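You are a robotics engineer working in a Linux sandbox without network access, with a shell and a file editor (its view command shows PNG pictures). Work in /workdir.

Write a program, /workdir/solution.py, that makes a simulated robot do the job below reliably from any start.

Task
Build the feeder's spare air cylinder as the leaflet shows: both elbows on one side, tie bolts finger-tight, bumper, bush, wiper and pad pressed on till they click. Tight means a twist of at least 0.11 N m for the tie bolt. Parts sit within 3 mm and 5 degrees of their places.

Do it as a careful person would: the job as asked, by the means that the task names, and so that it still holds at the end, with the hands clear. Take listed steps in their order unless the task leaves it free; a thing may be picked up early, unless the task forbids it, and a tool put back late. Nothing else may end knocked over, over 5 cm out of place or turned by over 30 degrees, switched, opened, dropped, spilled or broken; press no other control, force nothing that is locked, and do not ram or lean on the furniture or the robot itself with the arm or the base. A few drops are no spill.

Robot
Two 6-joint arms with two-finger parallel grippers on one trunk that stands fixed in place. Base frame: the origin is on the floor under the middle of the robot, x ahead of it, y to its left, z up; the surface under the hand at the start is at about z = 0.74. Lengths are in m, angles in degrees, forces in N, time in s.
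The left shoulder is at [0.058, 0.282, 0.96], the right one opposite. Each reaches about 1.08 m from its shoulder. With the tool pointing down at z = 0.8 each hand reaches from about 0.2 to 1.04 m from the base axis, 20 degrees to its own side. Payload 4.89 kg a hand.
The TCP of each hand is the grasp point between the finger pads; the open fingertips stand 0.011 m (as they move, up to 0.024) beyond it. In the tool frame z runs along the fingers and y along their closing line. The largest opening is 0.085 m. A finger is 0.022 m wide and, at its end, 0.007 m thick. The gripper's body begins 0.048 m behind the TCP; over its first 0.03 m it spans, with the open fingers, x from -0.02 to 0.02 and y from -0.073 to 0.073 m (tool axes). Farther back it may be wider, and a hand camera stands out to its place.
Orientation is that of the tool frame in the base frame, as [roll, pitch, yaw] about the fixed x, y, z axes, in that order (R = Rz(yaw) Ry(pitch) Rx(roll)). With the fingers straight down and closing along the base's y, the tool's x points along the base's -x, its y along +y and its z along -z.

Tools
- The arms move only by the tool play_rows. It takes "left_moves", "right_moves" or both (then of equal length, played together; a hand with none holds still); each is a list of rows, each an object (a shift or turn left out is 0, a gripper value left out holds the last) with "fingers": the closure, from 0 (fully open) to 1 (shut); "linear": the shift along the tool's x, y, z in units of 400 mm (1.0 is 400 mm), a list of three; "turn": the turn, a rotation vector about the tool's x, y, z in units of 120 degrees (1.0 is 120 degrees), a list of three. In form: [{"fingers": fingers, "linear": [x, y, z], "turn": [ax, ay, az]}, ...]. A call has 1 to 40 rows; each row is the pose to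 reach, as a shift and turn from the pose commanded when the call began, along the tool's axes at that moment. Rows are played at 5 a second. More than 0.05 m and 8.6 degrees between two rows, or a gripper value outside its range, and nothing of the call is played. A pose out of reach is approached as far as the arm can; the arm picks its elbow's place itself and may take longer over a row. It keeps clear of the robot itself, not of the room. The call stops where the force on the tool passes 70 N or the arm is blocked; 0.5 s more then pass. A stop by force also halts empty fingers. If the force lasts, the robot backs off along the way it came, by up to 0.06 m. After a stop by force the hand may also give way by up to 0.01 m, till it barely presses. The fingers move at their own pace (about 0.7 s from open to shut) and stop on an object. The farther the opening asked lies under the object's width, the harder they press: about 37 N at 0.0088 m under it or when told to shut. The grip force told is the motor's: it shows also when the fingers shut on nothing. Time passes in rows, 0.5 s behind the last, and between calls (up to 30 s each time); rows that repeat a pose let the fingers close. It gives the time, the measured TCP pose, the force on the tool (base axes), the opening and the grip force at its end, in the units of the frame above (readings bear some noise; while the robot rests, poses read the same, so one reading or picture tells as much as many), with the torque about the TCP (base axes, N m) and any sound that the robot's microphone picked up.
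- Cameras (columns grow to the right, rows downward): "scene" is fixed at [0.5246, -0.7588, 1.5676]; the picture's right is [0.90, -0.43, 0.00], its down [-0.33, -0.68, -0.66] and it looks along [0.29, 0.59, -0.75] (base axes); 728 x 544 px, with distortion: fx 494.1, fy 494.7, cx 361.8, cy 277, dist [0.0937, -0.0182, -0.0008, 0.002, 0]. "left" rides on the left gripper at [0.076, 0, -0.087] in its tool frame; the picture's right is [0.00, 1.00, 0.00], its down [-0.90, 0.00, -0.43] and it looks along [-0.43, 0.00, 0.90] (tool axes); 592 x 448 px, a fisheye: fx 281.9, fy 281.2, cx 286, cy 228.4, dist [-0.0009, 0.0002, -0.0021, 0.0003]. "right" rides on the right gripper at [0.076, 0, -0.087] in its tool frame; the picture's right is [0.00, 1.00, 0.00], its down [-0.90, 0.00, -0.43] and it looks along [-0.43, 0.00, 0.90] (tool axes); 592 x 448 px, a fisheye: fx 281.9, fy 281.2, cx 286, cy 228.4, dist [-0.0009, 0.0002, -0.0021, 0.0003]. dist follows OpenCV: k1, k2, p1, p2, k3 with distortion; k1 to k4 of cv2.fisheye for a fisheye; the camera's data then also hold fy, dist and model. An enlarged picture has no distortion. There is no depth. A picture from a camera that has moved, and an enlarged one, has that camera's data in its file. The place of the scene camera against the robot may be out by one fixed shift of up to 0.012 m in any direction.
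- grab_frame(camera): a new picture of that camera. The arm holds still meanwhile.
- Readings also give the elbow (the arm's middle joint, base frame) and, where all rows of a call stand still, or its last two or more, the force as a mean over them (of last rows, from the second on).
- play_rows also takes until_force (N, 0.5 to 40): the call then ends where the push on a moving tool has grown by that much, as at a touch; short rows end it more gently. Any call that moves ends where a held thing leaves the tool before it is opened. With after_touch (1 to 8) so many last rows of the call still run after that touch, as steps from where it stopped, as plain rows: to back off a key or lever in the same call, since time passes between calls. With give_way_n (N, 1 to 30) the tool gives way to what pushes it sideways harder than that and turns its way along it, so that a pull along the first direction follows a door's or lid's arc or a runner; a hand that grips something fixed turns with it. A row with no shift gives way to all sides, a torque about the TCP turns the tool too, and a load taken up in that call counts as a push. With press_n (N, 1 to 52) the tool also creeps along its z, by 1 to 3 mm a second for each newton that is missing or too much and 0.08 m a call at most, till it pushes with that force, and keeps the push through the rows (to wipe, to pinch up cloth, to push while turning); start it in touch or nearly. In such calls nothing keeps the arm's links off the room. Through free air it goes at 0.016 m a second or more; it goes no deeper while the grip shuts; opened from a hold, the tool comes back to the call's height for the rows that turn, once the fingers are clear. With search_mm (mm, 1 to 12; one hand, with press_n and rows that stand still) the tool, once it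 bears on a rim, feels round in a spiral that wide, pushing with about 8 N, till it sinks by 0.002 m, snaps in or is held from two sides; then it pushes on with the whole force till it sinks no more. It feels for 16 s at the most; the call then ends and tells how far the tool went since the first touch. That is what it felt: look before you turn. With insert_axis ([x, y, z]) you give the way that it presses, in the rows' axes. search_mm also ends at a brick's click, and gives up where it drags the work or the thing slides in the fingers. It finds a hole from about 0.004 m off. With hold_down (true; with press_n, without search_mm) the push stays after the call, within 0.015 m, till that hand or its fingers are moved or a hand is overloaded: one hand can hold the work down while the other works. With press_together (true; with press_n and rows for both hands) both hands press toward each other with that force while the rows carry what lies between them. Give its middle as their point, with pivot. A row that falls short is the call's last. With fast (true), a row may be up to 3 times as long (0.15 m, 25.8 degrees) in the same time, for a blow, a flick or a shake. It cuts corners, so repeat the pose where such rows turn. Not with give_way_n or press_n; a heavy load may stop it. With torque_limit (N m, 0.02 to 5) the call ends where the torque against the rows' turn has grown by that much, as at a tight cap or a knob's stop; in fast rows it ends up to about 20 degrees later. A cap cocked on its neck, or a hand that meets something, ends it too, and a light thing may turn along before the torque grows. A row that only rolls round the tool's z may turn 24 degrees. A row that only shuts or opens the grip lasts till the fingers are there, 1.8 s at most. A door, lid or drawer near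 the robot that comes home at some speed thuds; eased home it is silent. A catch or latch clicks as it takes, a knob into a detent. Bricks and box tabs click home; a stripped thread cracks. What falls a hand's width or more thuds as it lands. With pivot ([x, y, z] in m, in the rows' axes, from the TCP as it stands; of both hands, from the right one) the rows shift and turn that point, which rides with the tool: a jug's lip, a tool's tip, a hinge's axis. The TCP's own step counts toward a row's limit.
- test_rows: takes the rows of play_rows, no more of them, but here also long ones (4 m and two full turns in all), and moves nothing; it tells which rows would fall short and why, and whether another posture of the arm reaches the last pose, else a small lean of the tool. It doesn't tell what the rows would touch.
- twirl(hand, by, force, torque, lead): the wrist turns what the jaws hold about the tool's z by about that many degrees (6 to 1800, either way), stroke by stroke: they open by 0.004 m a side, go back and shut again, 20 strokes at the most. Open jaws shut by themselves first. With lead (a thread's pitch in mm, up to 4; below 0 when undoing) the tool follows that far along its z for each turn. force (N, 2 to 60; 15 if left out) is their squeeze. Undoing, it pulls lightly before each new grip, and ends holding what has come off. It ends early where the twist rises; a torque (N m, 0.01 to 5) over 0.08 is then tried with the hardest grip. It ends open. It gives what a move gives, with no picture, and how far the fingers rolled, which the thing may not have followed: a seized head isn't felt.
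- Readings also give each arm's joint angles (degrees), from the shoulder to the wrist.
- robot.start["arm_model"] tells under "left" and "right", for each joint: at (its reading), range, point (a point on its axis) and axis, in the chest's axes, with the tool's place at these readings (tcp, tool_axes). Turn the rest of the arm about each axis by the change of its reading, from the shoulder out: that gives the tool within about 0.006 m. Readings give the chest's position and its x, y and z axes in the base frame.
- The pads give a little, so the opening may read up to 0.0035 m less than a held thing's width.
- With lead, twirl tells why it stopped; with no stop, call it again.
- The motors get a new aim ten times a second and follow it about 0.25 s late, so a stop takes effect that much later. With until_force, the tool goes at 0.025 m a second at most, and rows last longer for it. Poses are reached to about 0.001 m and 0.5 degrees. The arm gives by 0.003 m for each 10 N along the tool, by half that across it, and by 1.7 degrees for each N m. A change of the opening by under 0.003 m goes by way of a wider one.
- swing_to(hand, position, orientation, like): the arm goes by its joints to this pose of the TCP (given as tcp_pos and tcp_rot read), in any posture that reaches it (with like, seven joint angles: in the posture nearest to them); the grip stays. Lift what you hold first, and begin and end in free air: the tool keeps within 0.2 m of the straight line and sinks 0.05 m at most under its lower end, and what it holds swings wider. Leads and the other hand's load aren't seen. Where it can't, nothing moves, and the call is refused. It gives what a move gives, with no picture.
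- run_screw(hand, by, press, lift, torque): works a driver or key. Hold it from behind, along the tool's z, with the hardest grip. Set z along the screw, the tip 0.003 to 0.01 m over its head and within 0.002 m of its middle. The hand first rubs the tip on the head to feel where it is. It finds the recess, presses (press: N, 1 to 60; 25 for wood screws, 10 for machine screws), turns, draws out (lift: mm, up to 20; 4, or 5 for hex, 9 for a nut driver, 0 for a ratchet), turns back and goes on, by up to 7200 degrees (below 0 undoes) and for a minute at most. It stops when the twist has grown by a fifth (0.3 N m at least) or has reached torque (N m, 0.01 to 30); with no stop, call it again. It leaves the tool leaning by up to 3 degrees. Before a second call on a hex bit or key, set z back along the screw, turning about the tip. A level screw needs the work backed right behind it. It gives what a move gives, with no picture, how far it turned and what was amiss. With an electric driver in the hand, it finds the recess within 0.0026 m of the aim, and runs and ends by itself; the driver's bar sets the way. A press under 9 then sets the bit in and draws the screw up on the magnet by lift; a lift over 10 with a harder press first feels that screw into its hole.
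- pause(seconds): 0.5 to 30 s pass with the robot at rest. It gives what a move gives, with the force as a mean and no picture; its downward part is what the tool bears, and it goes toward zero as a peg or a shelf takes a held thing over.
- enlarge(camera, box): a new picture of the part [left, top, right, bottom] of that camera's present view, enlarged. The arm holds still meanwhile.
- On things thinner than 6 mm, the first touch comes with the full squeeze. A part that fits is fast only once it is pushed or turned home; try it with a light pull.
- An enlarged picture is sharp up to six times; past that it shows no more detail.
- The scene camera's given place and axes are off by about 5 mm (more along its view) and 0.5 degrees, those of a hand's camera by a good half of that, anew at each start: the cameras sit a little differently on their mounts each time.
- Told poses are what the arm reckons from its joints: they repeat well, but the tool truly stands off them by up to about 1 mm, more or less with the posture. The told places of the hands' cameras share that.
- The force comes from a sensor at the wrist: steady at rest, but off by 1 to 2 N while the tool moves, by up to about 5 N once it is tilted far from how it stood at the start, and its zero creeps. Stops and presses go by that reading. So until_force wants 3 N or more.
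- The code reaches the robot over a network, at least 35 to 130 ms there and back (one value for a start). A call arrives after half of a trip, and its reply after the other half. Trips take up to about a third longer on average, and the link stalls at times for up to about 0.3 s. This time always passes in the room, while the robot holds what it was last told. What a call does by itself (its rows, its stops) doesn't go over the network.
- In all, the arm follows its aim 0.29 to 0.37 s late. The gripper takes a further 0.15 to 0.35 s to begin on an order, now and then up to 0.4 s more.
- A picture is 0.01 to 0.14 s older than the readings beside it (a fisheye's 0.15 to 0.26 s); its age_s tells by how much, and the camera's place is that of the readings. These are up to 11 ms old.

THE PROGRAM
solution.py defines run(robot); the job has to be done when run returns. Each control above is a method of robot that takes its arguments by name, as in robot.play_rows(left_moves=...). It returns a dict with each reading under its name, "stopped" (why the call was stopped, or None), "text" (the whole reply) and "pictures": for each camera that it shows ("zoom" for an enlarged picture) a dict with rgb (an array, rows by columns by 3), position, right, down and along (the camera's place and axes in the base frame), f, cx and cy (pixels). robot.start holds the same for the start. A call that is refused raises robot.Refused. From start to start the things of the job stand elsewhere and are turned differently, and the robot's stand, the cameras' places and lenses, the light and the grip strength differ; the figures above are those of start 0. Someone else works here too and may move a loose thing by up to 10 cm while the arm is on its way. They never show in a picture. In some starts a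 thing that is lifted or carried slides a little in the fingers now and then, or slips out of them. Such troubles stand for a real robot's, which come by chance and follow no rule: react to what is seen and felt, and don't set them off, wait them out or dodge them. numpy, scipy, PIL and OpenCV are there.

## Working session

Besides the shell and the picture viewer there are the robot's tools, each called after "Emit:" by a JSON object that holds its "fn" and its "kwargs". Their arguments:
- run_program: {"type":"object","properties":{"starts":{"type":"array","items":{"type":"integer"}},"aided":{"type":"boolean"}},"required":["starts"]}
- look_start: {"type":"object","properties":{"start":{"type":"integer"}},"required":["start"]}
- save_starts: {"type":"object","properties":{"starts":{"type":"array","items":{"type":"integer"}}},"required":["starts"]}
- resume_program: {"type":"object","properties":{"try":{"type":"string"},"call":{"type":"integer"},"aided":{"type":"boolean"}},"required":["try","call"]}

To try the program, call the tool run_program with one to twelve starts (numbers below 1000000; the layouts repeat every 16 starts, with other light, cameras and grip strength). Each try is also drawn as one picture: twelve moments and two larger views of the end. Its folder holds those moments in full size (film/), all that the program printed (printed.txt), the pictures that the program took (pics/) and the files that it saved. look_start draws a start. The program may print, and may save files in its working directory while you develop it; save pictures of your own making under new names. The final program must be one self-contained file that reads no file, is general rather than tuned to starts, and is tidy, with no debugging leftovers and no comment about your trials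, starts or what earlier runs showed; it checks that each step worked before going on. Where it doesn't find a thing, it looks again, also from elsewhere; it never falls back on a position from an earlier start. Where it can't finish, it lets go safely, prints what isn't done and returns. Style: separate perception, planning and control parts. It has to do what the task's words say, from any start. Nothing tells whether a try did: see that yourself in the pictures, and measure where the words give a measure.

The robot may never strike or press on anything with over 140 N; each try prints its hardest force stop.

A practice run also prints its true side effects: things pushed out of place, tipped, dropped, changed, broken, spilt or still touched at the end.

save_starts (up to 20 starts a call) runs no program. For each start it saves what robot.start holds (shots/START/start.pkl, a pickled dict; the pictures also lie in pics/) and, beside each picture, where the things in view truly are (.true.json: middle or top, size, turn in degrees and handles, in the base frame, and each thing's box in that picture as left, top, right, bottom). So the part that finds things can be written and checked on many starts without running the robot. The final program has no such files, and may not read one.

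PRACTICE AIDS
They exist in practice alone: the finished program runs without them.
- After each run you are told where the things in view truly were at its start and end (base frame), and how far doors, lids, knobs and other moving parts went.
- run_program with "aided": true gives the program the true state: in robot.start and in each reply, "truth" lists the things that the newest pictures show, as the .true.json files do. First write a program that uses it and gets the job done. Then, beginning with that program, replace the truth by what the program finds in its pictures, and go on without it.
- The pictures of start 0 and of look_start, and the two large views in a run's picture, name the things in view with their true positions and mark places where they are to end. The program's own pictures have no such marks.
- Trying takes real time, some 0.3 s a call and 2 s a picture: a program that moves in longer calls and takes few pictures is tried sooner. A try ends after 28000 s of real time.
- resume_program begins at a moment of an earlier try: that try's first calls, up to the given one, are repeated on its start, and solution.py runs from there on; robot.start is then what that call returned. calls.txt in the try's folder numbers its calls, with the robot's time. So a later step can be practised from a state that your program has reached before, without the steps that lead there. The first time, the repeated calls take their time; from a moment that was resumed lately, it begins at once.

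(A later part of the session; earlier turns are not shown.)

```bash
cd /workdir && cat dev/b_shape.py
```

```text
def in_boxes(points, boxes):
    inside = np.zeros(points.shape[:-1], bool)
    for box in boxes:
        inside |= ((points > box[:, 0]) & (points < box[:, 1])).all(-1)
    return inside


def box_surface(box, spacing):
    ticks = [np.linspace(low, high, int((high - low) / spacing) + 2) for low, high in box]
    grid = np.stack(np.meshgrid(*ticks), -1).reshape(-1, 3)
    return grid[~in_boxes(grid, [box + np.array([1e-6, -1e-6])])]


class Shape:
    """A thing as a turned profile (r, z; anticlockwise) and boxes, given in mm.

    Its origin is the middle of its foot. The first box is its main block, holes (x, y, z, r) are
    circles on faces that look up, and marks (r, z) are lines round its wall.
    """

    def __init__(self, profile, boxes=(), holes=(), marks=()):
        self.profile = np.array(profile, float) * MM
        self.boxes = np.array(boxes, float).reshape(-1, 3, 2) * MM
        self.radius, self.height = self.profile.max(0)
        self.section = np.zeros((int(self.height / 1e-4) + 3, int(self.radius / 1e-4) + 3), np.uint8)
        cv2.fillPoly(self.section, [np.round(self.profile / 1e-4).astype(np.int32)], 1)
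        self.section = cv2.erode(self.section, np.ones((3, 3), np.uint8))
        sides = list(zip(self.profile, np.roll(self.profile, -1, axis=0)))
        self.walls = [(a[0], a[1], b[1]) for a, b in sides if a[0] == b[0] and b[1] - a[1] > 2 * MM]
        edges = list(self._rims()) + list(self._box_edges()) + list(self._holes(holes)) + list(self._marks(marks))
        self.edges = [np.vstack(column) for column in zip(*edges)]
        skin = [self._circle(r, z, int(r / (0.6 * MM)) + 1)[0] for a, b in sides
                for r, z in np.linspace(a, b, int(np.linalg.norm(b - a) / (5 * MM)) + 1, endpoint=False)
                if np.linalg.norm(b - a) > 1.5 * MM]
        self.skin = np.vstack(skin + [box_surface(box, 6 * MM) for box in self.boxes])
        self.span = np.hypot(self.skin[:, 0], self.skin[:, 1]).max()

    @staticmethod
    def _circle(r, z, count):
        a = np.linspace(0, 2 * np.pi, count, endpoint=False)
        outward = np.c_[np.cos(a), np.sin(a), 0 * a]
        return r * outward + z * UP, outward

    def _rims(self):
        """Edges as (points, tangents, normals of the face on one side, normals of the other)."""
        normals = unit(np.roll(self.profile, -1, axis=0) - self.profile)[:, ::-1] * [1, -1]
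        for (r, z), before, after in zip(self.profile, np.roll(normals, 1, axis=0), normals):
            if r > 0:
                points, out = self._circle(r, z, int(14 + 2 * r / MM))
                yield points, np.cross(UP, out), before[0] * out + before[1] * UP, after[0] * out + after[1] * UP

    def _holes(self, holes):
        for x, y, z, r in np.array(holes, float).reshape(-1, 4) * MM:
            points, out = self._circle(r, z, 24)
            yield points + [x, y, 0], np.cross(UP, out), 0 * out + UP, 0 * out - UP

    def _marks(self, marks):
        for r, z in np.array(marks, float).reshape(-1, 2) * MM:
            points, out = self._circle(r, z, 60)
            yield points, np.cross(UP, out), out, 0 * out

    def _box_edges(self):
        for (_, half_x), (_, half_y), (low, high) in self.boxes[:1]:
            half = np.array([half_x, half_y, 0])
            for side in range(4):
                out, along, _ = about_z(90 * side).T
                run = np.linspace(-0.94, 0.94, 24)[:, None] * half * along
                rise = np.linspace(low + 2 * MM, high - 2 * MM, 8)[:, None] * UP
                for points, *directions in ((half * out + run + high * UP, along, out, UP),
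                                            (half * out + run + low * UP, along, out, -UP),
                                            (half * (out + along) + rise, UP, out, along)):
                    yield (points, *(0 * points + d for d in directions))

    def contains(self, points):
        r = np.round(np.hypot(points[..., 0], points[..., 1]) / 1e-4).astype(int)
        z = np.round(points[..., 2] / 1e-4).astype(int)
        rows, columns = self.section.shape
        inside = (z >= 0) & (self.section[np.clip(z, 0, rows - 1), np.minimum(r, columns - 1)] > 0)
        return inside | in_boxes(points, self.boxes)

    def outline(self, eye):
        """Points and tangents of the edges that face eye, and which of them are contours."""
        points, tangents, first, second = self.edges
        facing = [((eye - points) * normals).sum(1) > 0 for normals in (first, second)]
        shown = facing[0] | facing[1]
        found = [(points[shown], tangents[shown], (facing[0] ^ facing[1])[shown])]
        away, bearing = np.hypot(eye[0], eye[1]), np.arctan2(eye[1], eye[0])
        for r, low, high in self.walls:
            if away > 1.5 * r:
                z = np.linspace(low + 0.5 * MM, high - 0.5 * MM, int(np.clip((high - low) / MM, 4, 70)))
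                for a in (bearing - np.arccos(r / away), bearing + np.arccos(r / away)):
                    line = np.c_[r * np.cos(a) + 0 * z, r * np.sin(a) + 0 * z, z]
                    found.append((line, 0 * line + UP, np.ones(len(z), bool)))
        return [np.concatenate(column) for column in zip(*found)]


def ring_shape(inner, outer, height, lead=1.0, edge=0.4):
    return Shape([(inner + lead, 0), (outer - edge, 0), (outer, edge), (outer, height - edge),
                  (outer - edge, height), (inner + lead, height), (inner, height - lead), (inner, lead)])


def block_shape(length, width, height):
    return Shape([(0, 0), (2, 0), (2, 2), (0, 2)], [(-length / 2, length / 2, -width / 2, width / 2, 0, height)])


@dataclass(frozen=True)
class Face:
    """The level face by which a thing is known from above: a ring, or a rectangle; in mm."""
    colour: str
    height: float
    inner: float = 0
    outer: float = np.inf
    sides: tuple = (np.inf, np.inf)

    @property
    def size(self):
        return min(self.outer, np.hypot(*self.sides) / 2)

    @property
    def headings(self):
        if np.isfinite(self.outer):
            return [0.0]
        return np.arange(0, 90 if self.sides[0] == self.sides[1] else 180, np.degrees(6 / self.size))

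    def covers(self, x, y):
        r = np.hypot(x, y)
        return (r >= self.inner) & (r <= self.outer) & (abs(x) <= self.sides[0] / 2) & (abs(y) <= self.sides[1] / 2)

    def points(self):
        x, y = np.mgrid[-self.size:self.size:25j, -self.size:self.size:25j]
        return np.dstack([x, y, 0 * x + self.height])[self.covers(x, y)] * MM


@dataclass(frozen=True, eq=False)
class Thing:
    name: str
    shape: Shape
    face: Face
    foot: float        # height of its foot over the bench where it is laid out; all heights in mm


@dataclass(frozen=True, eq=False)
class Part(Thing):
    width: float       # across the place where it is gripped
    grip: float        # height of the fingers' lowest point over its foot
    tilts: tuple       # tilts of the hand that keep it clear of the rod, best first
    seat: float        # height of its foot over the bench when fitted
    entry: float       # height over the seat at which it first meets the assembly
    clicks: bool = False


BOLT_PLACES = [(24, 24), (-24, -24), (24, -24), (-24, 24)]

FIXTURE = Thing("fixture", Shape(
    [(0, 40), (24.6, 40), (24.6, 49), (23.6, 50), (17.5, 50), (16.5, 49), (16.5, 47), (0, 47)],
    boxes=[(-33, 33, -33, 33, 12, 40), (-55, 55, -76, 76, 0, 12), (-18, 18, -49, 49, 12, 26),
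           (-62, -33, -6, 6, 21, 33), (-47, -37, -26, 0, 22, 32)],
    holes=[(x, y, 40, 4.0) for x, y in BOLT_PLACES]), Face("slate", 12, 52, sides=(110, 152)), 0)
PEG_BOARD = Thing("peg board", block_shape(280, 72, 12), Face("wood", 12, sides=(280, 72)), 0)
HOLDER = Thing("bolt holder", block_shape(180, 56, 50), Face("wood", 50, sides=(180, 56)), 0)
STAND = Thing("piston stand", block_shape(72, 72, 16), Face("wood", 16, 7, sides=(72, 72)), 0)
RACKS = (PEG_BOARD, HOLDER, STAND)
HOLDER_HOLES = (-67.5, -22.5, 22.5, 67.5)

ANY_TILT, SLANTED = (0, 15, 25, 35, 5, -3, -8), (45, 41, 49)

SEAL = Part("green seal", ring_shape(25.1, 29.5, 5, 0.8), Face("green", 5, 25.1, 29.5), 18, 6.8, 0, (7, -7), 40, 12)
CUSHION = Part("black cushion", ring_shape(6, 16, 12), Face("black", 12, 0, 16), 0, 32, 4, ANY_TILT, 47, 3)
ROD = Part("piston rod", Shape(
    [(0, 0), (4.6, 0), (5.6, 1), (5.6, 9), (23.5, 9), (24.5, 10), (24.5, 13.8), (24.5, 20.4), (24.5, 24), (23.5, 25),
     (12, 25), (12, 32), (11, 33), (8, 33), (8, 185), (6, 187), (0, 187)]),
    Face("grey", 25, 12, 24.5), 0, 16, 158, (25, 15, 35, 0, 45), 50, 9)
RING = Part("brown sensing ring", ring_shape(12.5, 22, 8), Face("brown", 8, 13, 22), 18, 44, 1, SLANTED, 75, 162)
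BUMPER = Part("orange bumper", ring_shape(8.4, 20, 8), Face("orange", 8, 9, 20), 18, 40, 1, SLANTED, 83, 154, True)
TUBE = Part("white stop tube", ring_shape(8.5, 13.5, 22), Face("grey", 22, 9, 13.5), 0, 27, 3, SLANTED, 91, 146)
BARREL = Part("barrel", ring_shape(25, 28.5, 110, 1.2), Face("grey", 110, 25, 28.5), 0, 57, 76, SLANTED, 45, 192)
CAP = Part("front cap", Shape(
    [(12.4, 0), (23.6, 0), (24.6, 1), (24.6, 6), (16, 7), (16, 30), (16, 41.6), (15.6, 42), (12.4, 42), (11.4, 41),
     (11.4, 1)],
    boxes=[(-33, 33, -33, 33, 6, 30), (-62, -33, -6, 6, 12, 24), (-47, -37, -26, 0, 13, 23)],
    holes=[(x, y, 30, 3.8) for x, y in BOLT_PLACES]),
    Face("grey", 30, 12, sides=(66, 66)), 0, 66, 9, (45, 41, 49, 37), 149, 88)
BOLT_SHAPE = Shape([(0, 0), (2.95, 0), (2.95, 144), (7.5, 144), (7.5, 170), (2.7, 170), (2.7, 166), (0, 166)],
                   marks=[(2.95, 0), (2.95, 15.5)])
BOLTS = [Part(f"tie bolt {k + 1}", BOLT_SHAPE, Face("black", 170, 0, 7.5), 6, 15, 153, (0, 15, 25, 35, 45), 39, 140)
         for k in range(4)]
BUSH = Part("flanged bush", Shape(
    [(9.3, 0), (10.4, 0), (11, 0.6), (11, 20), (14.9, 20), (14.9, 28.4), (14.4, 29), (9.3, 29), (8.4, 28), (8.4, 1)]),
    Face("brass", 29, 9, 14.7), 0, 30, 22, ANY_TILT, 171, 66, True)
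WIPER = Part("blue wiper", ring_shape(8.3, 14.5, 8), Face("blue", 8, 9, 14.5), 18, 29, 2.2, ANY_TILT, 200, 37, True)
PAD = Part("red pusher pad", Shape(
    [(9.4, 0), (13, 0), (13, 10.5), (20, 10.5), (20, 20), (18, 22), (0, 22), (0, 10), (8.4, 10), (8.4, 1)]),
    Face("red", 22, 0, 19), 0, 40, 9, ANY_TILT, 227, 10, True)

LEAFLET_ORDER = [SEAL, CUSHION, ROD, RING, BUMPER, TUBE, BARREL, CAP, *BOLTS, BUSH, WIPER, PAD]
CLICKED_BENEATH = {TUBE: BUMPER, WIPER: BUSH}


def fingertip(opening):
    """How far the fingertips stand beyond the TCP."""
    return np.sqrt(0.0572 ** 2 - (opening / 2 - 0.0055) ** 2) - 0.0329


class Gripper:
    """The fingers and their links at one opening, as boxes in the tool frame."""

    def __init__(self, opening, margin=0.0):
        w, tip = opening / 2, fingertip(opening)
        finger = np.array([[(-0.011, 0.011), (w, w + 0.0075), (tip - 0.038, tip)],
                           [(-0.011, 0.011), (w + 0.007, w + 0.014), (tip - 0.042, tip - 0.006)],
                           [(-0.0195, 0.0195), (w, w + 0.032), (tip - 0.058, tip - 0.039)],
                           [(-0.0195, 0.0195), (0.5 * w + 0.005, 0.061 + 0.3 * w), (-0.055, tip - 0.058)],
                           [(-0.0195, 0.0195), (-0.001, 0.065 + 0.2 * w), (-0.1, -0.048)]])
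        other = finger.copy()
        other[:, 1] = -finger[:, 1, ::-1]
        self.boxes = np.vstack([finger, other]) + np.array([-margin, margin])

    def contains(self, points):
        return in_boxes(points, self.boxes)


class Bench:
    """The map: what is known of the bench and of the things on it."""

    WALL_GAP = 0.018

    def __init__(self, height):
        self.height = height
        self.edges = np.array([(0.3, 1.2), (-0.6, 0.6)])
        self.clutter = np.zeros((0, 3))
        self.places = {}
        self.fitted = set()

    @property
    def fixture(self):
        return self.places[FIXTURE]

    @property
    def wall(self):
        return self.edges[1, 1] + self.WALL_GAP

    def loose(self):
        return [thing for thing in self.places if thing is not FIXTURE and thing not in self.fitted]

    def bodies(self, *without):
        return [(thing.shape, frame) for thing, frame in self.places.items() if thing not in without]

    def points(self, *without):
        return np.vstack([self.clutter] + [frame.to_world(shape.skin) for shape, frame in self.bodies(*without)])

    def seat(self, part):
        x, y = BOLT_PLACES[BOLTS.index(part)] if part in BOLTS else (0, 0)
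        return self.fixture @ upright(np.array([x, y, part.seat]) * MM)

    def threaded(self, part, frame):
        """Whether the part, at that frame, is on the assembly."""
        x, y, z = self.seat(part).to_local(frame.p) / MM
        return np.hypot(x, y) < 8 and -5 < z < part.entry + 2 and frame.lean < 20

    def seated(self, part, frame):
        x, y, z = self.seat(part).to_local(frame.p)
        return np.linalg.norm([x, y, max(z, 0.0)]) < 3 * MM and frame.lean < 4.5

    def on_peg(self, frame):
        return frame.lean < 4 and abs(frame.p[2] - self.height - SEAL.foot * MM) < 3 * MM
```

```bash
cd /workdir && cat dev/d_fit.py dev/d1_top.py
```

```text
# ======================================================================================
# Perception
# ======================================================================================

class Camera:
    """The lens of a picture, put at a frame whose axes are right, down and along."""

    def __init__(self, picture, frame):
        self.frame = frame
        self.focal = np.array([picture["f"], picture.get("fy", picture["f"])], float)
        self.centre = np.array([picture["cx"], picture["cy"]], float)
        self.model, self.dist = picture.get("model"), picture.get("dist")
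        self.size = np.array(np.shape(picture["rgb"])[1::-1])

    def project(self, points):
        local = self.frame.to_local(points)
        if self.model == "fisheye":
            r = np.linalg.norm(local[..., :2], axis=-1, keepdims=True) + 1e-12
            t = np.arctan2(r, local[..., 2:])
            flat = local[..., :2] / r * t * np.polyval(np.r_[self.dist[::-1], 1], t * t)
        else:
            flat = local[..., :2] / np.maximum(local[..., 2:], 1e-4)
            if self.dist is not None:
                k1, k2, p1, p2, k3 = self.dist
                r2 = np.minimum((flat ** 2).sum(-1, keepdims=True), 2.0)
                skew = np.array([p2, p1])
                flat = flat * (1 + r2 * (k1 + r2 * (k2 + r2 * k3)) + 2 * (flat @ skew)[..., None]) + r2 * skew
        return self.centre + self.focal * flat

    def within(self, pixels, border=4):
        inside = ((pixels > border) & (pixels < self.size - 1 - border)).all(-1)
        if self.model == "fisheye":
            inside &= np.linalg.norm(pixels - self.centre, axis=-1) < 0.98 * self.focal[0]
        return inside


def told_frame(picture):
    axes = np.array([picture["right"], picture["down"], picture["along"]], float).T
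    return Frame(np.array(picture["position"], float), Rotation.from_matrix(axes).as_matrix())


# Ranges of redness, blueness and lightness: logarithms, taken against the teal of the bench.
COLOURS = {
    "teal": ((-0.14, 0.14), (-0.08, 0.1), (-0.75, 0.7)),
    "slate": ((0.09, 0.4), (-0.1, 0.1), (-1.5, 0.1)),
    "grey": ((0.15, 0.43), (-0.04, 0.12), (-0.4, 1.5)),
    "black": ((0.13, 0.43), (-0.08, 0.12), (-3.0, -0.3)),
    "green": ((-0.4, 0.26), (-0.6, -0.14), (-1.0, 0.5)),
    "brown": ((0.45, 0.74), (-0.27, -0.02), (-1.3, -0.05)),
    "orange": ((0.3, 0.95), (-1.6, -0.33), (-0.5, 1.0)),
    "blue": ((-0.6, 0.32), (0.15, 1.0), (-1.0, 0.5)),
    "red": ((0.62, 1.8), (-0.12, 0.14), (-1.2, 0.3)),
    "brass": ((0.0, 0.48), (-0.45, -0.04), (-0.6, 1.5)),
    "wood": ((0.3, 0.62), (-0.45, -0.09), (-0.5, 0.8)),
}


def likeness(hues, colour, slack=0.0):
    """How well hues match a colour, from 0 to 1; slack widens its ranges."""
    low, high = np.array(COLOURS[colour], np.float32).T
    margins = np.minimum(hues - low, high - hues) / np.array([0.06, 0.05, 0.15], np.float32) + np.float32(slack)
    return np.clip(0.5 + np.minimum(np.minimum(margins[..., 0], margins[..., 1]), margins[..., 2]), 0, 1)


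def edge_field(tones, floor):
    """The direction of edges as a doubled angle (cosine, sine), fading out where they are faint."""
    gx, gy = (cv2.Sobel(tones, cv2.CV_32F, *order, scale=1 / 8) for order in ((1, 0), (0, 1)))
    xx, yy, xy = ((a * b) @ np.ones(3, np.float32) for a, b in ((gx, gx), (gy, gy), (gx, gy)))
    return np.dstack([xx - yy, 2 * xy]) / (np.sqrt(xx + yy) + np.float32(floor))[..., None] ** 2


class View(Camera):
    """A picture from a hand, with its camera and the gripper (shape, frame) that hides some of it."""

    def __init__(self, picture, hand, frame, gripper):
        super().__init__(picture, frame)
        self.hand = hand
        self.rgb = np.asarray(picture["rgb"], np.float32)
        self.tones = cv2.GaussianBlur(np.sqrt(self.rgb + 12) * 22, (0, 0), 0.9)
        self.gripper = gripper
        self.hues = None

    def bench_colour(self, height):
        x, y = np.mgrid[0.45:1.0:0.02, -0.55:0.55:0.02]
        points = np.dstack([x, y, 0 * x + height]).reshape(-1, 3)
        points = points[unit(self.frame.p - points)[:, 2] > 0.65]
        return np.median(self.sample(self.rgb, self.project(points[self.sees(points)])), axis=0)

    def balance(self, teal):
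        red, green, blue = cv2.split(np.log((cv2.GaussianBlur(self.rgb, (0, 0), 0.5) + 10) / (teal + 10)))
        self.hues = np.dstack([red - green, blue - green, green])

    def colour_share(self, points, colour, others=(), slack=0.0):
        """The share of the points that show that colour; None if most of them are out of sight."""
        seen = self.sees(points, others)
        if seen.mean() < 0.3:
            return None
        return float(likeness(self.sample(self.hues, self.project(points[seen])), colour, slack).mean())

    def elbow_contrast(self, thing, frame):
        """How much the bright stem of the thing's elbow stands out where that frame puts it."""
        (tip, _), _, heights = thing.shape.boxes[-2]
        y, x = np.mgrid[-0.01:0.01:21j, tip:tip + 0.011:6j]
        points = frame.to_world(np.dstack([x, y, 0 * x + heights.mean()]))
        if not self.sees(points[10]).all():
            return 0.0
        paleness = self.sample(self.hues, self.project(points)).mean(1) @ [2, 0, 1]
        return float((paleness[6:15] - np.maximum(paleness[:9], paleness[12:])).max())

    def sample(self, image, pixels):
        flat = np.clip(pixels, -10, 5000).reshape(len(pixels), -1, 2).astype(np.float32)
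        values = cv2.remap(image, flat, None, cv2.INTER_LINEAR, borderMode=cv2.BORDER_REPLICATE)
        return values.reshape(pixels.shape[:-1] + image.shape[2:])

    def pixels_per_metre(self, point):
        return self.focal[0] / np.linalg.norm(point - self.frame.p)

    def sees(self, points, bodies=()):
        """Which points lie in the picture with neither the gripper nor the bodies (shape, frame) in front."""
        seen = self.within(self.project(points))
        towards = self.frame.p - points[seen]
        far = np.linalg.norm(towards, axis=1, keepdims=True)
        steps = np.r_[np.arange(0.5, 4, 0.7), np.arange(4, 30, 1.5), np.arange(30, 300, 3.0)] * MM
        near_points, near_camera = (points[seen, None] + unit(towards)[:, None] * along[..., None] for along in (
            np.minimum(steps, far - 0.02), np.maximum(far - np.arange(0.04, 0.16, 0.0015), 0.0005)))
        clear = np.ones(len(far), bool)
        for rays, (shape, frame) in [(near_camera, self.gripper)] + [(near_points, body) for body in bodies]:
            clear[clear] = ~shape.contains(frame.to_local(rays[clear])).any(1)
        seen[seen] = clear
        return seen


class Outline:
    """The edges of one thing that one view should show."""

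    def __init__(self, view, shape, frame, others=()):
        self.view = view
        points, tangents, contour = shape.outline(frame.to_local(view.frame.p))
        seen = view.sees(frame.to_world(points), [(shape, frame)] + list(others))
        self.points, self.tangents, self.contour = points[seen], tangents[seen], contour[seen]
        self.scale = view.pixels_per_metre(frame.to_world((self.points if seen.any() else points).mean(0)))

    def __len__(self):
        return len(self.points)

    def pixels(self, frame):
        return self.view.project(frame.to_world(self.points))

    def drawn(self, frame):
        pixels = self.pixels(frame)
        along = unit(self.view.project(frame.to_world(self.points + 1e-4 * self.tangents)) - pixels)
        return pixels, along[:, ::-1] * [1, -1]

    def crossings(self, pixels, normals, reach):
        """Edges of the picture across each point: offsets along the normal and strengths, 0 to 1."""
        steps = np.arange(-np.ceil(reach) - 2, np.ceil(reach) + 2.1, 0.5)
        across = pixels[:, None] + normals[:, None] * steps[None, :, None]
        along = (normals[:, ::-1] * [-1, 1])[:, None]
        lanes = [self.view.sample(self.view.tones, across + k * along) for k in (-2.5, -1, 1, 2.5)]
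        tones = np.mean(lanes, axis=0)
        slope = np.linalg.norm(tones[:, 2:] - tones[:, :-2], axis=-1)
        askew = np.linalg.norm(lanes[2] - lanes[1], axis=-1)[:, 2:-2] / 2
        before, here, after = slope[:, :-2], slope[:, 1:-1], slope[:, 2:]
        peak = (here >= before) & (here > after) & (here > 1.6 * askew)
        offsets = steps[2:-2] + 0.25 * (after - before) / np.maximum(2 * here - before - after, 1e-6) * peak
        contrast = np.maximum(here - 1.5, 0)
        return offsets, peak * contrast / (contrast + 3.0)

    def best_shift(self, frame, reach):
        """The shift in the picture, of reach metres at most, that lays the outline on edges."""
        pixels, normals = self.drawn(frame)
        reach = reach * self.scale
        cell = max(1.0, reach / 40, 0.25 * MM * self.scale)
        field = edge_field(cv2.GaussianBlur(self.view.tones, (0, 0), 0.6 * cell), 3 / np.sqrt(cell))
        doubled = np.c_[normals[:, 0] ** 2 - normals[:, 1] ** 2, 2 * normals[:, 0] * normals[:, 1]]
        doubled *= np.where(self.contour, 1.0, 0.4)[:, None]
        grid = np.arange(-np.ceil(reach / cell), np.ceil(reach / cell) + 1) * cell
        shifts = np.stack(np.meshgrid(grid, grid), -1).reshape(-1, 2)
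        shifts = shifts[np.linalg.norm(shifts, axis=1) <= reach + cell]
        score = (self.view.sample(field, shifts[:, None] + pixels) * doubled).sum((1, 2))
        return shifts[np.argmax(score)]

    def matches(self, frame, reach, shift=0.0):
        """For each point: the nearest clear edge within about reach pixels, its normal and strength."""
        pixels, normals = self.drawn(frame)
        offsets, strength = self.crossings(pixels + shift, normals, reach)
        best = np.argmax(strength * np.exp(-(offsets / reach) ** 2 * 2), axis=1)
        rows = np.arange(len(best))
        return pixels + shift + normals * offsets[rows, best, None], normals, strength[rows, best]


def fit_edges(views, shape, frames_of, spread, reach, others=(), start=None):
    """Finds the values for which frames_of(values), one frame a view, lays the shape on the edges.

    spread tells how far from 0 each value may lie, and reach how far to search in the pictures.
    Gives the values, then the shares of the contours and of the level rims that end on an edge.
    """
    spread = np.array(spread, float)
    values = np.zeros(len(spread)) if start is None else np.array(start, float)
    outlines = []
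    for turn, window in enumerate(np.array([1.0, 1.0, 0.8, 0.6, 0.5, 0.4, 0.3, 0.3, 0.25]) * MM):
        frames = frames_of(values)
        if turn in (0, 1, 4):
            outlines = [Outline(view, shape, frame, others) for view, frame in zip(views, frames)]
        used = [k for k, outline in enumerate(outlines) if outline.contour.sum() >= 12]
        if not used:
            return values, 0.0, 0.0
        found, widths = [], []
        for k in used:
            width = max(2.0, window * outlines[k].scale)
            shift = outlines[k].best_shift(frames[k], reach) if turn == 0 and reach else 0.0
            found.append(outlines[k].matches(frames[k], 1.5 * width, shift))
            widths.append(np.full(len(outlines[k]), width))
        targets, normals, strength = (np.concatenate(part) for part in zip(*found))
        widths = np.concatenate(widths)
        contour = np.concatenate([outlines[k].contour for k in used])
        trust = strength * np.where(contour, 1.0, 0.25)

        def misfit(trial):
            placed = frames_of(trial)
            return ((np.vstack([outlines[k].pixels(placed[k]) for k in used]) - targets) * normals).sum(1) / widths

        error = misfit(values)
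        slopes = np.array([(misfit(values + 0.01 * step) - error) / 0.01 for step in np.diag(spread)]).T
        change = np.zeros(len(spread))
        for round_ in range(5):
            left = error + slopes @ change
            weight = trust / (1 + (left / 0.4) ** 2) if round_ or turn else trust
            change = np.linalg.solve(slopes.T @ (slopes * weight[:, None]) + np.eye(len(spread)),
                                     -slopes.T @ (weight * error) - values / spread)
        values = values + change * spread
    hits = (np.abs(error + slopes @ change) < 0.8) & (strength > 0.2)
    rim = np.concatenate([outlines[k].tangents[:, 2] == 0 for k in used])
    return values, float(hits[contour].mean()), float(hits[rim].sum() / max(rim.sum(), 1))


# How far a thing may be from a guess: mm along its own axes, then degrees about them.
STANDING, LEANING, ANYHOW = (4, 4, 0.01, 0.01, 0.01, 4), (4, 4, 0.01, 3, 3, 0.01), (4, 4, 4, 6, 6, 4)
UPRIGHT, GRIPPED, SEATED = (4, 4, 0.7, 0.01, 0.01, 4), (2, 2, 1, 3, 3, 0.01), (0.5, 0.5, 3, 1, 1, 1)


@dataclass
class Sighting:
    """Where a thing was seen, with the shares of its contours (support) and rims (detail) that were found."""
    frame: Frame
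    support: float
    detail: float = 0.0

    @property
    def score(self):
        return (self.support + self.detail) / 2

    def unless_beaten(self, other):
        return other if other.score > self.score + 0.06 else self


def measure(views, shape, guesses, spread, reach, others=()):
    """The frame near one of the guesses, likeliest first, that fits the views best.

    A last value lets the thing look a little nearer or farther than it is.
    """
    spread = np.r_[np.array(spread[:3]) * MM, np.radians(spread[3:]), 1.3 * MM]
    sightings = []
    for guess in guesses:
        sights = [unit(view.frame.p - guess.to_world(0.8 * shape.height * UP)) for view in views]

        def frames_of(values):
            return [guess.nudged(values[:6]).shifted(values[6] * sight) for sight in sights]

        step, *shares = fit_edges(views, shape, frames_of, spread, reach, others)
        sightings.append(Sighting(guess.nudged(step[:6]), *(shares if abs(step[6]) < 8 * MM else [0.0])))
        sightings[-1].depth = step[6] #DEV
        if sightings[-1].score > 0.8:
            break
    return sightings[0].unless_beaten(max(sightings, key=lambda sighting: sighting.score))


class TopView:
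    """Wide pictures laid over one another on level planes; columns run along x and rows along y."""

    CELL = 2 * MM
    CORNER = np.array([0.27, -0.76])
    SIZE = (496, 784)

    def __init__(self, views, height):
        self.views, self.height = views, height
        self.masks = [self._open_part(view) for view in views]
        self.bare = np.max([likeness(self._lay(view.hues, pixels), "teal") * (weight > 0.1)
                            for view, pixels, weight in self._planes(0.0)], axis=0) > 0.5

    @staticmethod
    def _open_part(view):
        mask = view.within(np.dstack(np.meshgrid(*map(np.arange, view.size)))).astype(np.uint8)
        gripper, tool = view.gripper
        for box in gripper.boxes:
            corners = view.project(tool.to_world(box_surface(box, 0.01)))
            cv2.fillConvexPoly(mask, cv2.convexHull(corners.astype(np.int32)), 0)
        return cv2.erode(mask, np.ones((7, 7), np.uint8)).astype(np.float32)

    @staticmethod
    def _lay(image, pixels):
        return cv2.remap(image, pixels, None, cv2.INTER_LINEAR)

    def place(self, column, row, rise=0.0):
        x, y = self.CORNER[0] + self.CELL * column, self.CORNER[1] + self.CELL * row
        return np.stack([x, y, 0 * x + self.height + rise], -1)

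    def _planes(self, rise):
        """For each view: where the cells of a plane lie in it, and how well it sees them."""
        coarse = self.place(*np.meshgrid(*(np.arange(3.5, size, 8) for size in self.SIZE)), rise)
        for view, mask in zip(self.views, self.masks):
            pixels = cv2.resize(view.project(coarse).astype(np.float32), self.SIZE)
            steepness = cv2.resize(unit(view.frame.p - coarse)[..., 2].astype(np.float32) ** 5, self.SIZE)
            yield view, pixels, self._lay(mask, pixels) * steepness

    def layers(self, rise, colour):
        """The colour's likeness and the edge field on a plane, as means over the views."""
        total, weights = 0, 0.02
        for view, pixels, weight in self._planes(rise):
            layers = [self._lay(likeness(view.hues, colour), pixels), edge_field(self._lay(view.tones, pixels), 3)]
            total, weights = total + np.dstack(layers) * weight[..., None], weights + weight
        return cv2.split(total / weights[..., None])

    def _stencils(self, face, heading):
        half = int(face.size * MM / self.CELL) + 6
        fine = np.arange(-3 * half - 1, 3 * half + 2) * self.CELL / MM / 3
        x, y = np.einsum("ji,jkl->ikl", about_z(heading)[:2, :2], np.meshgrid(fine, fine))
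        cover = cv2.resize(face.covers(x, y).astype(np.float32), (2 * half + 1,) * 2, interpolation=cv2.INTER_AREA)
        beside = cv2.dilate(cover, np.ones((9, 9))) - cv2.dilate(cover, np.ones((3, 3)))
        gy, gx = np.gradient(cv2.GaussianBlur(cover, (0, 0), 0.6))
        slope = np.hypot(gx, gy) + 1e-6
        return (cover / cover.sum() - 0.5 * beside / beside.sum(),
                (gx * gx - gy * gy) / slope / slope.sum(), 2 * gx * gy / slope / slope.sum())

    def candidates(self, face, foot, area):
        """The likeliest frames, with their scores, of a thing with that face whose foot is that high."""
        layers = self.layers(foot + face.height * MM, face.colour)
        best, headings = np.zeros_like(layers[0]), np.zeros_like(layers[0])
        for heading in face.headings:
            colour, cosine, sine = (cv2.filter2D(layer, -1, stencil)
                                    for layer, stencil in zip(layers, self._stencils(face, heading)))
            score = np.maximum(colour, 0) * (cosine + sine) * area
            headings[score > best] = heading
            best = np.maximum(best, score)
        rows, columns = np.nonzero((best == cv2.dilate(best, np.ones((21, 21)))) & (best > max(0.08, 0.4 * best.max())))
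        peaks = sorted(zip(best[rows, columns], rows, columns), reverse=True)[:4]
        return [(score, upright(self.place(column, row, foot), headings[row, column])) for score, row, column in peaks]


def disc(diameter):
    cells = int(diameter / TopView.CELL) | 1
    return cv2.getStructuringElement(cv2.MORPH_ELLIPSE, (cells, cells))


class Survey:
    """Finds the things on the bench in a set of wide pictures, and enters them in its map."""

    def __init__(self, views, bench):
        self.views, self.bench = views, bench
        self.top = TopView(views, bench.height)
        self.cells = self.top.place(*np.meshgrid(*map(np.arange, TopView.SIZE)))

    def _views_of(self, frame):
        steepest = sorted(self.views, key=lambda view: -unit(view.frame.p - frame.p)[2])
        return steepest[:2] + [view for view in steepest[2:] if unit(view.frame.p - frame.p)[2] > 0.7]

    def _under(self, thing, frame, margin):
        x, y, _ = np.moveaxis(frame.to_local(self.cells), -1, 0) / MM
        return cv2.dilate(replace(thing.face, inner=0).covers(x, y).astype(np.uint8), disc(2 * margin)) > 0

    def _turned_to_elbow(self, thing, frame):
        views, turns = self._views_of(frame), (0, 180) if thing is FIXTURE else (0, 90, 180, 270)
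        return max((frame @ upright([0, 0, 0], turn) for turn in turns),
                   key=lambda turned: sum(view.elbow_contrast(thing, turned) for view in views))

    def _options(self, thing, foot, area):
        """Where the thing may stand, as (quality, thing, frame)."""
        for score, frame in self.top.candidates(thing.face, foot * MM, area):
            if thing in (FIXTURE, CAP):
                frame = self._turned_to_elbow(thing, frame)
            sighting = measure(self._views_of(frame), thing.shape, [frame], STANDING, 0)
            if sighting.support > 0.33 and score * sighting.support > 0.075:
                yield score * sighting.support, thing, sighting.frame

    def _taken(self, thing, frame):
        """Whether something else is known to stand there."""
        for other, place in self.bench.places.items():
            if abs(place.p[2] - frame.p[2]) < 4 * MM:
                for face, offset in ((other.face, place.to_local(frame.p)), (thing.face, frame.to_local(place.p))):
                    if replace(face, inner=0).covers(*offset[:2] / MM):
                        return True
        return False

    def _enter(self, options):
        for _, thing, frame in sorted(options, key=lambda option: -option[0]):
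            if thing not in self.bench.places and not self._taken(thing, frame):
                self.bench.places[thing] = frame

    def _enter_bolts(self):
        wanted = [bolt for bolt in BOLTS if bolt not in self.bench.places]
        holder, sightings = self.bench.places[HOLDER], []
        for along in HOLDER_HOLES:
            hole = upright(holder.to_world(np.array([along, 0, BOLTS[0].foot]) * MM))
            sighting = measure(self._views_of(hole), BOLT_SHAPE, [hole], LEANING, 0.006, [(HOLDER.shape, holder)])
            head = sighting.frame.to_world(BOLTS[0].face.points())
            shares = [share for share in (view.colour_share(head, "teal") for view in self._views_of(hole)) if share is not None]
            if sighting.support > 0.4 and shares and np.mean(shares) < 0.5 and sighting.frame.lean < 6:
                sightings.append(sighting)
        sightings = sorted(sightings, key=lambda sighting: -sighting.support)[:len(wanted)]
        for bolt, sighting in zip(wanted, sorted(sightings, key=lambda sighting: -sighting.frame.p[1])):
            self.bench.places[bolt] = sighting.frame

    def _blocked(self):
        """The cells that are not bare bench, and those of them that belong to something bulky."""
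        blocked = cv2.morphologyEx((~self.top.bare).astype(np.uint8), cv2.MORPH_OPEN, disc(0.008))
        blocked = cv2.morphologyEx(blocked, cv2.MORPH_CLOSE, disc(0.02))
        blocked[self._under(FIXTURE, self.bench.fixture, 0.01)] = 0
        return blocked, cv2.morphologyEx(blocked, cv2.MORPH_OPEN, disc(0.125))

    def _enter_surroundings(self, blocked, bulky):
        """The bench's edges, and points on the bulky things: the leaflet slopes back, the rest is upright."""
        columns, rows = (np.nonzero(self.top.bare.sum(axis) > 100)[0][[0, -1]] for axis in (0, 1))
        self.bench.edges = self.top.place(columns, rows)[:, :2].T
        clutter = cv2.dilate(bulky, disc(0.06)) & blocked
        for thing, frame in self.bench.places.items():
            clutter[self._under(thing, frame, 0.012) & (bulky == 0)] = 0
        clutter = cv2.dilate(cv2.morphologyEx(clutter, cv2.MORPH_OPEN, disc(0.02)), disc(0.012))
        depth = cv2.distanceTransform(clutter, cv2.DIST_L2, 3) * TopView.CELL
        white = cv2.blur((self.top.layers(0.0, "grey")[0] - 0.4) * clutter, (45, 45)) > 0
        heights = np.where(white, np.minimum(0.008 + 2 * TopView.CELL * np.cumsum(clutter, axis=1), 0.275), 0.15)
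        chosen = np.zeros_like(white)
        chosen[rows[0] + 12:rows[1] - 12:5, columns[0]:columns[1] - 12:5] = True
        chosen &= (clutter > 0) & (depth < 0.16) & (self.cells[..., 0] > self.bench.fixture.p[0])
        rim = chosen & (depth < 0.013)
        self.bench.clutter = np.vstack([self.cells[chosen] + heights[chosen, None] * UP] + [
            self.cells[rim & (heights > rise)] + rise * UP for rise in np.arange(0.005, 0.275, 0.015)])

    def enter_all(self):
        """Looks for every thing that has no place in the map yet."""
        if FIXTURE not in self.bench.places:
            self._enter(self._options(FIXTURE, 0, 1))
            if FIXTURE not in self.bench.places:
                return
        blocked, bulky = self._blocked()
        for things in (RACKS, LEAFLET_ORDER):
            wanted = [thing for thing in things if thing not in self.bench.places and thing not in BOLTS]
            self._enter(option for thing in wanted for foot in {thing.foot, 0}
                        for option in self._options(thing, foot, 1 - bulky))
        if HOLDER in self.bench.places:
            self._enter_bolts()
        self._enter_surroundings(blocked, bulky)

    def refine(self):
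        """Measures the loose things again, as after the cameras have been calibrated."""
        for thing in self.bench.loose():
            frame = self.bench.places[thing]
            spread = LEANING if thing in BOLTS else STANDING
            sighting = measure(self._views_of(frame), thing.shape, [frame], spread, 0.008, self.bench.bodies(thing))
            if sighting.support > 0.45:
                self.bench.places[thing] = sighting.frame
```

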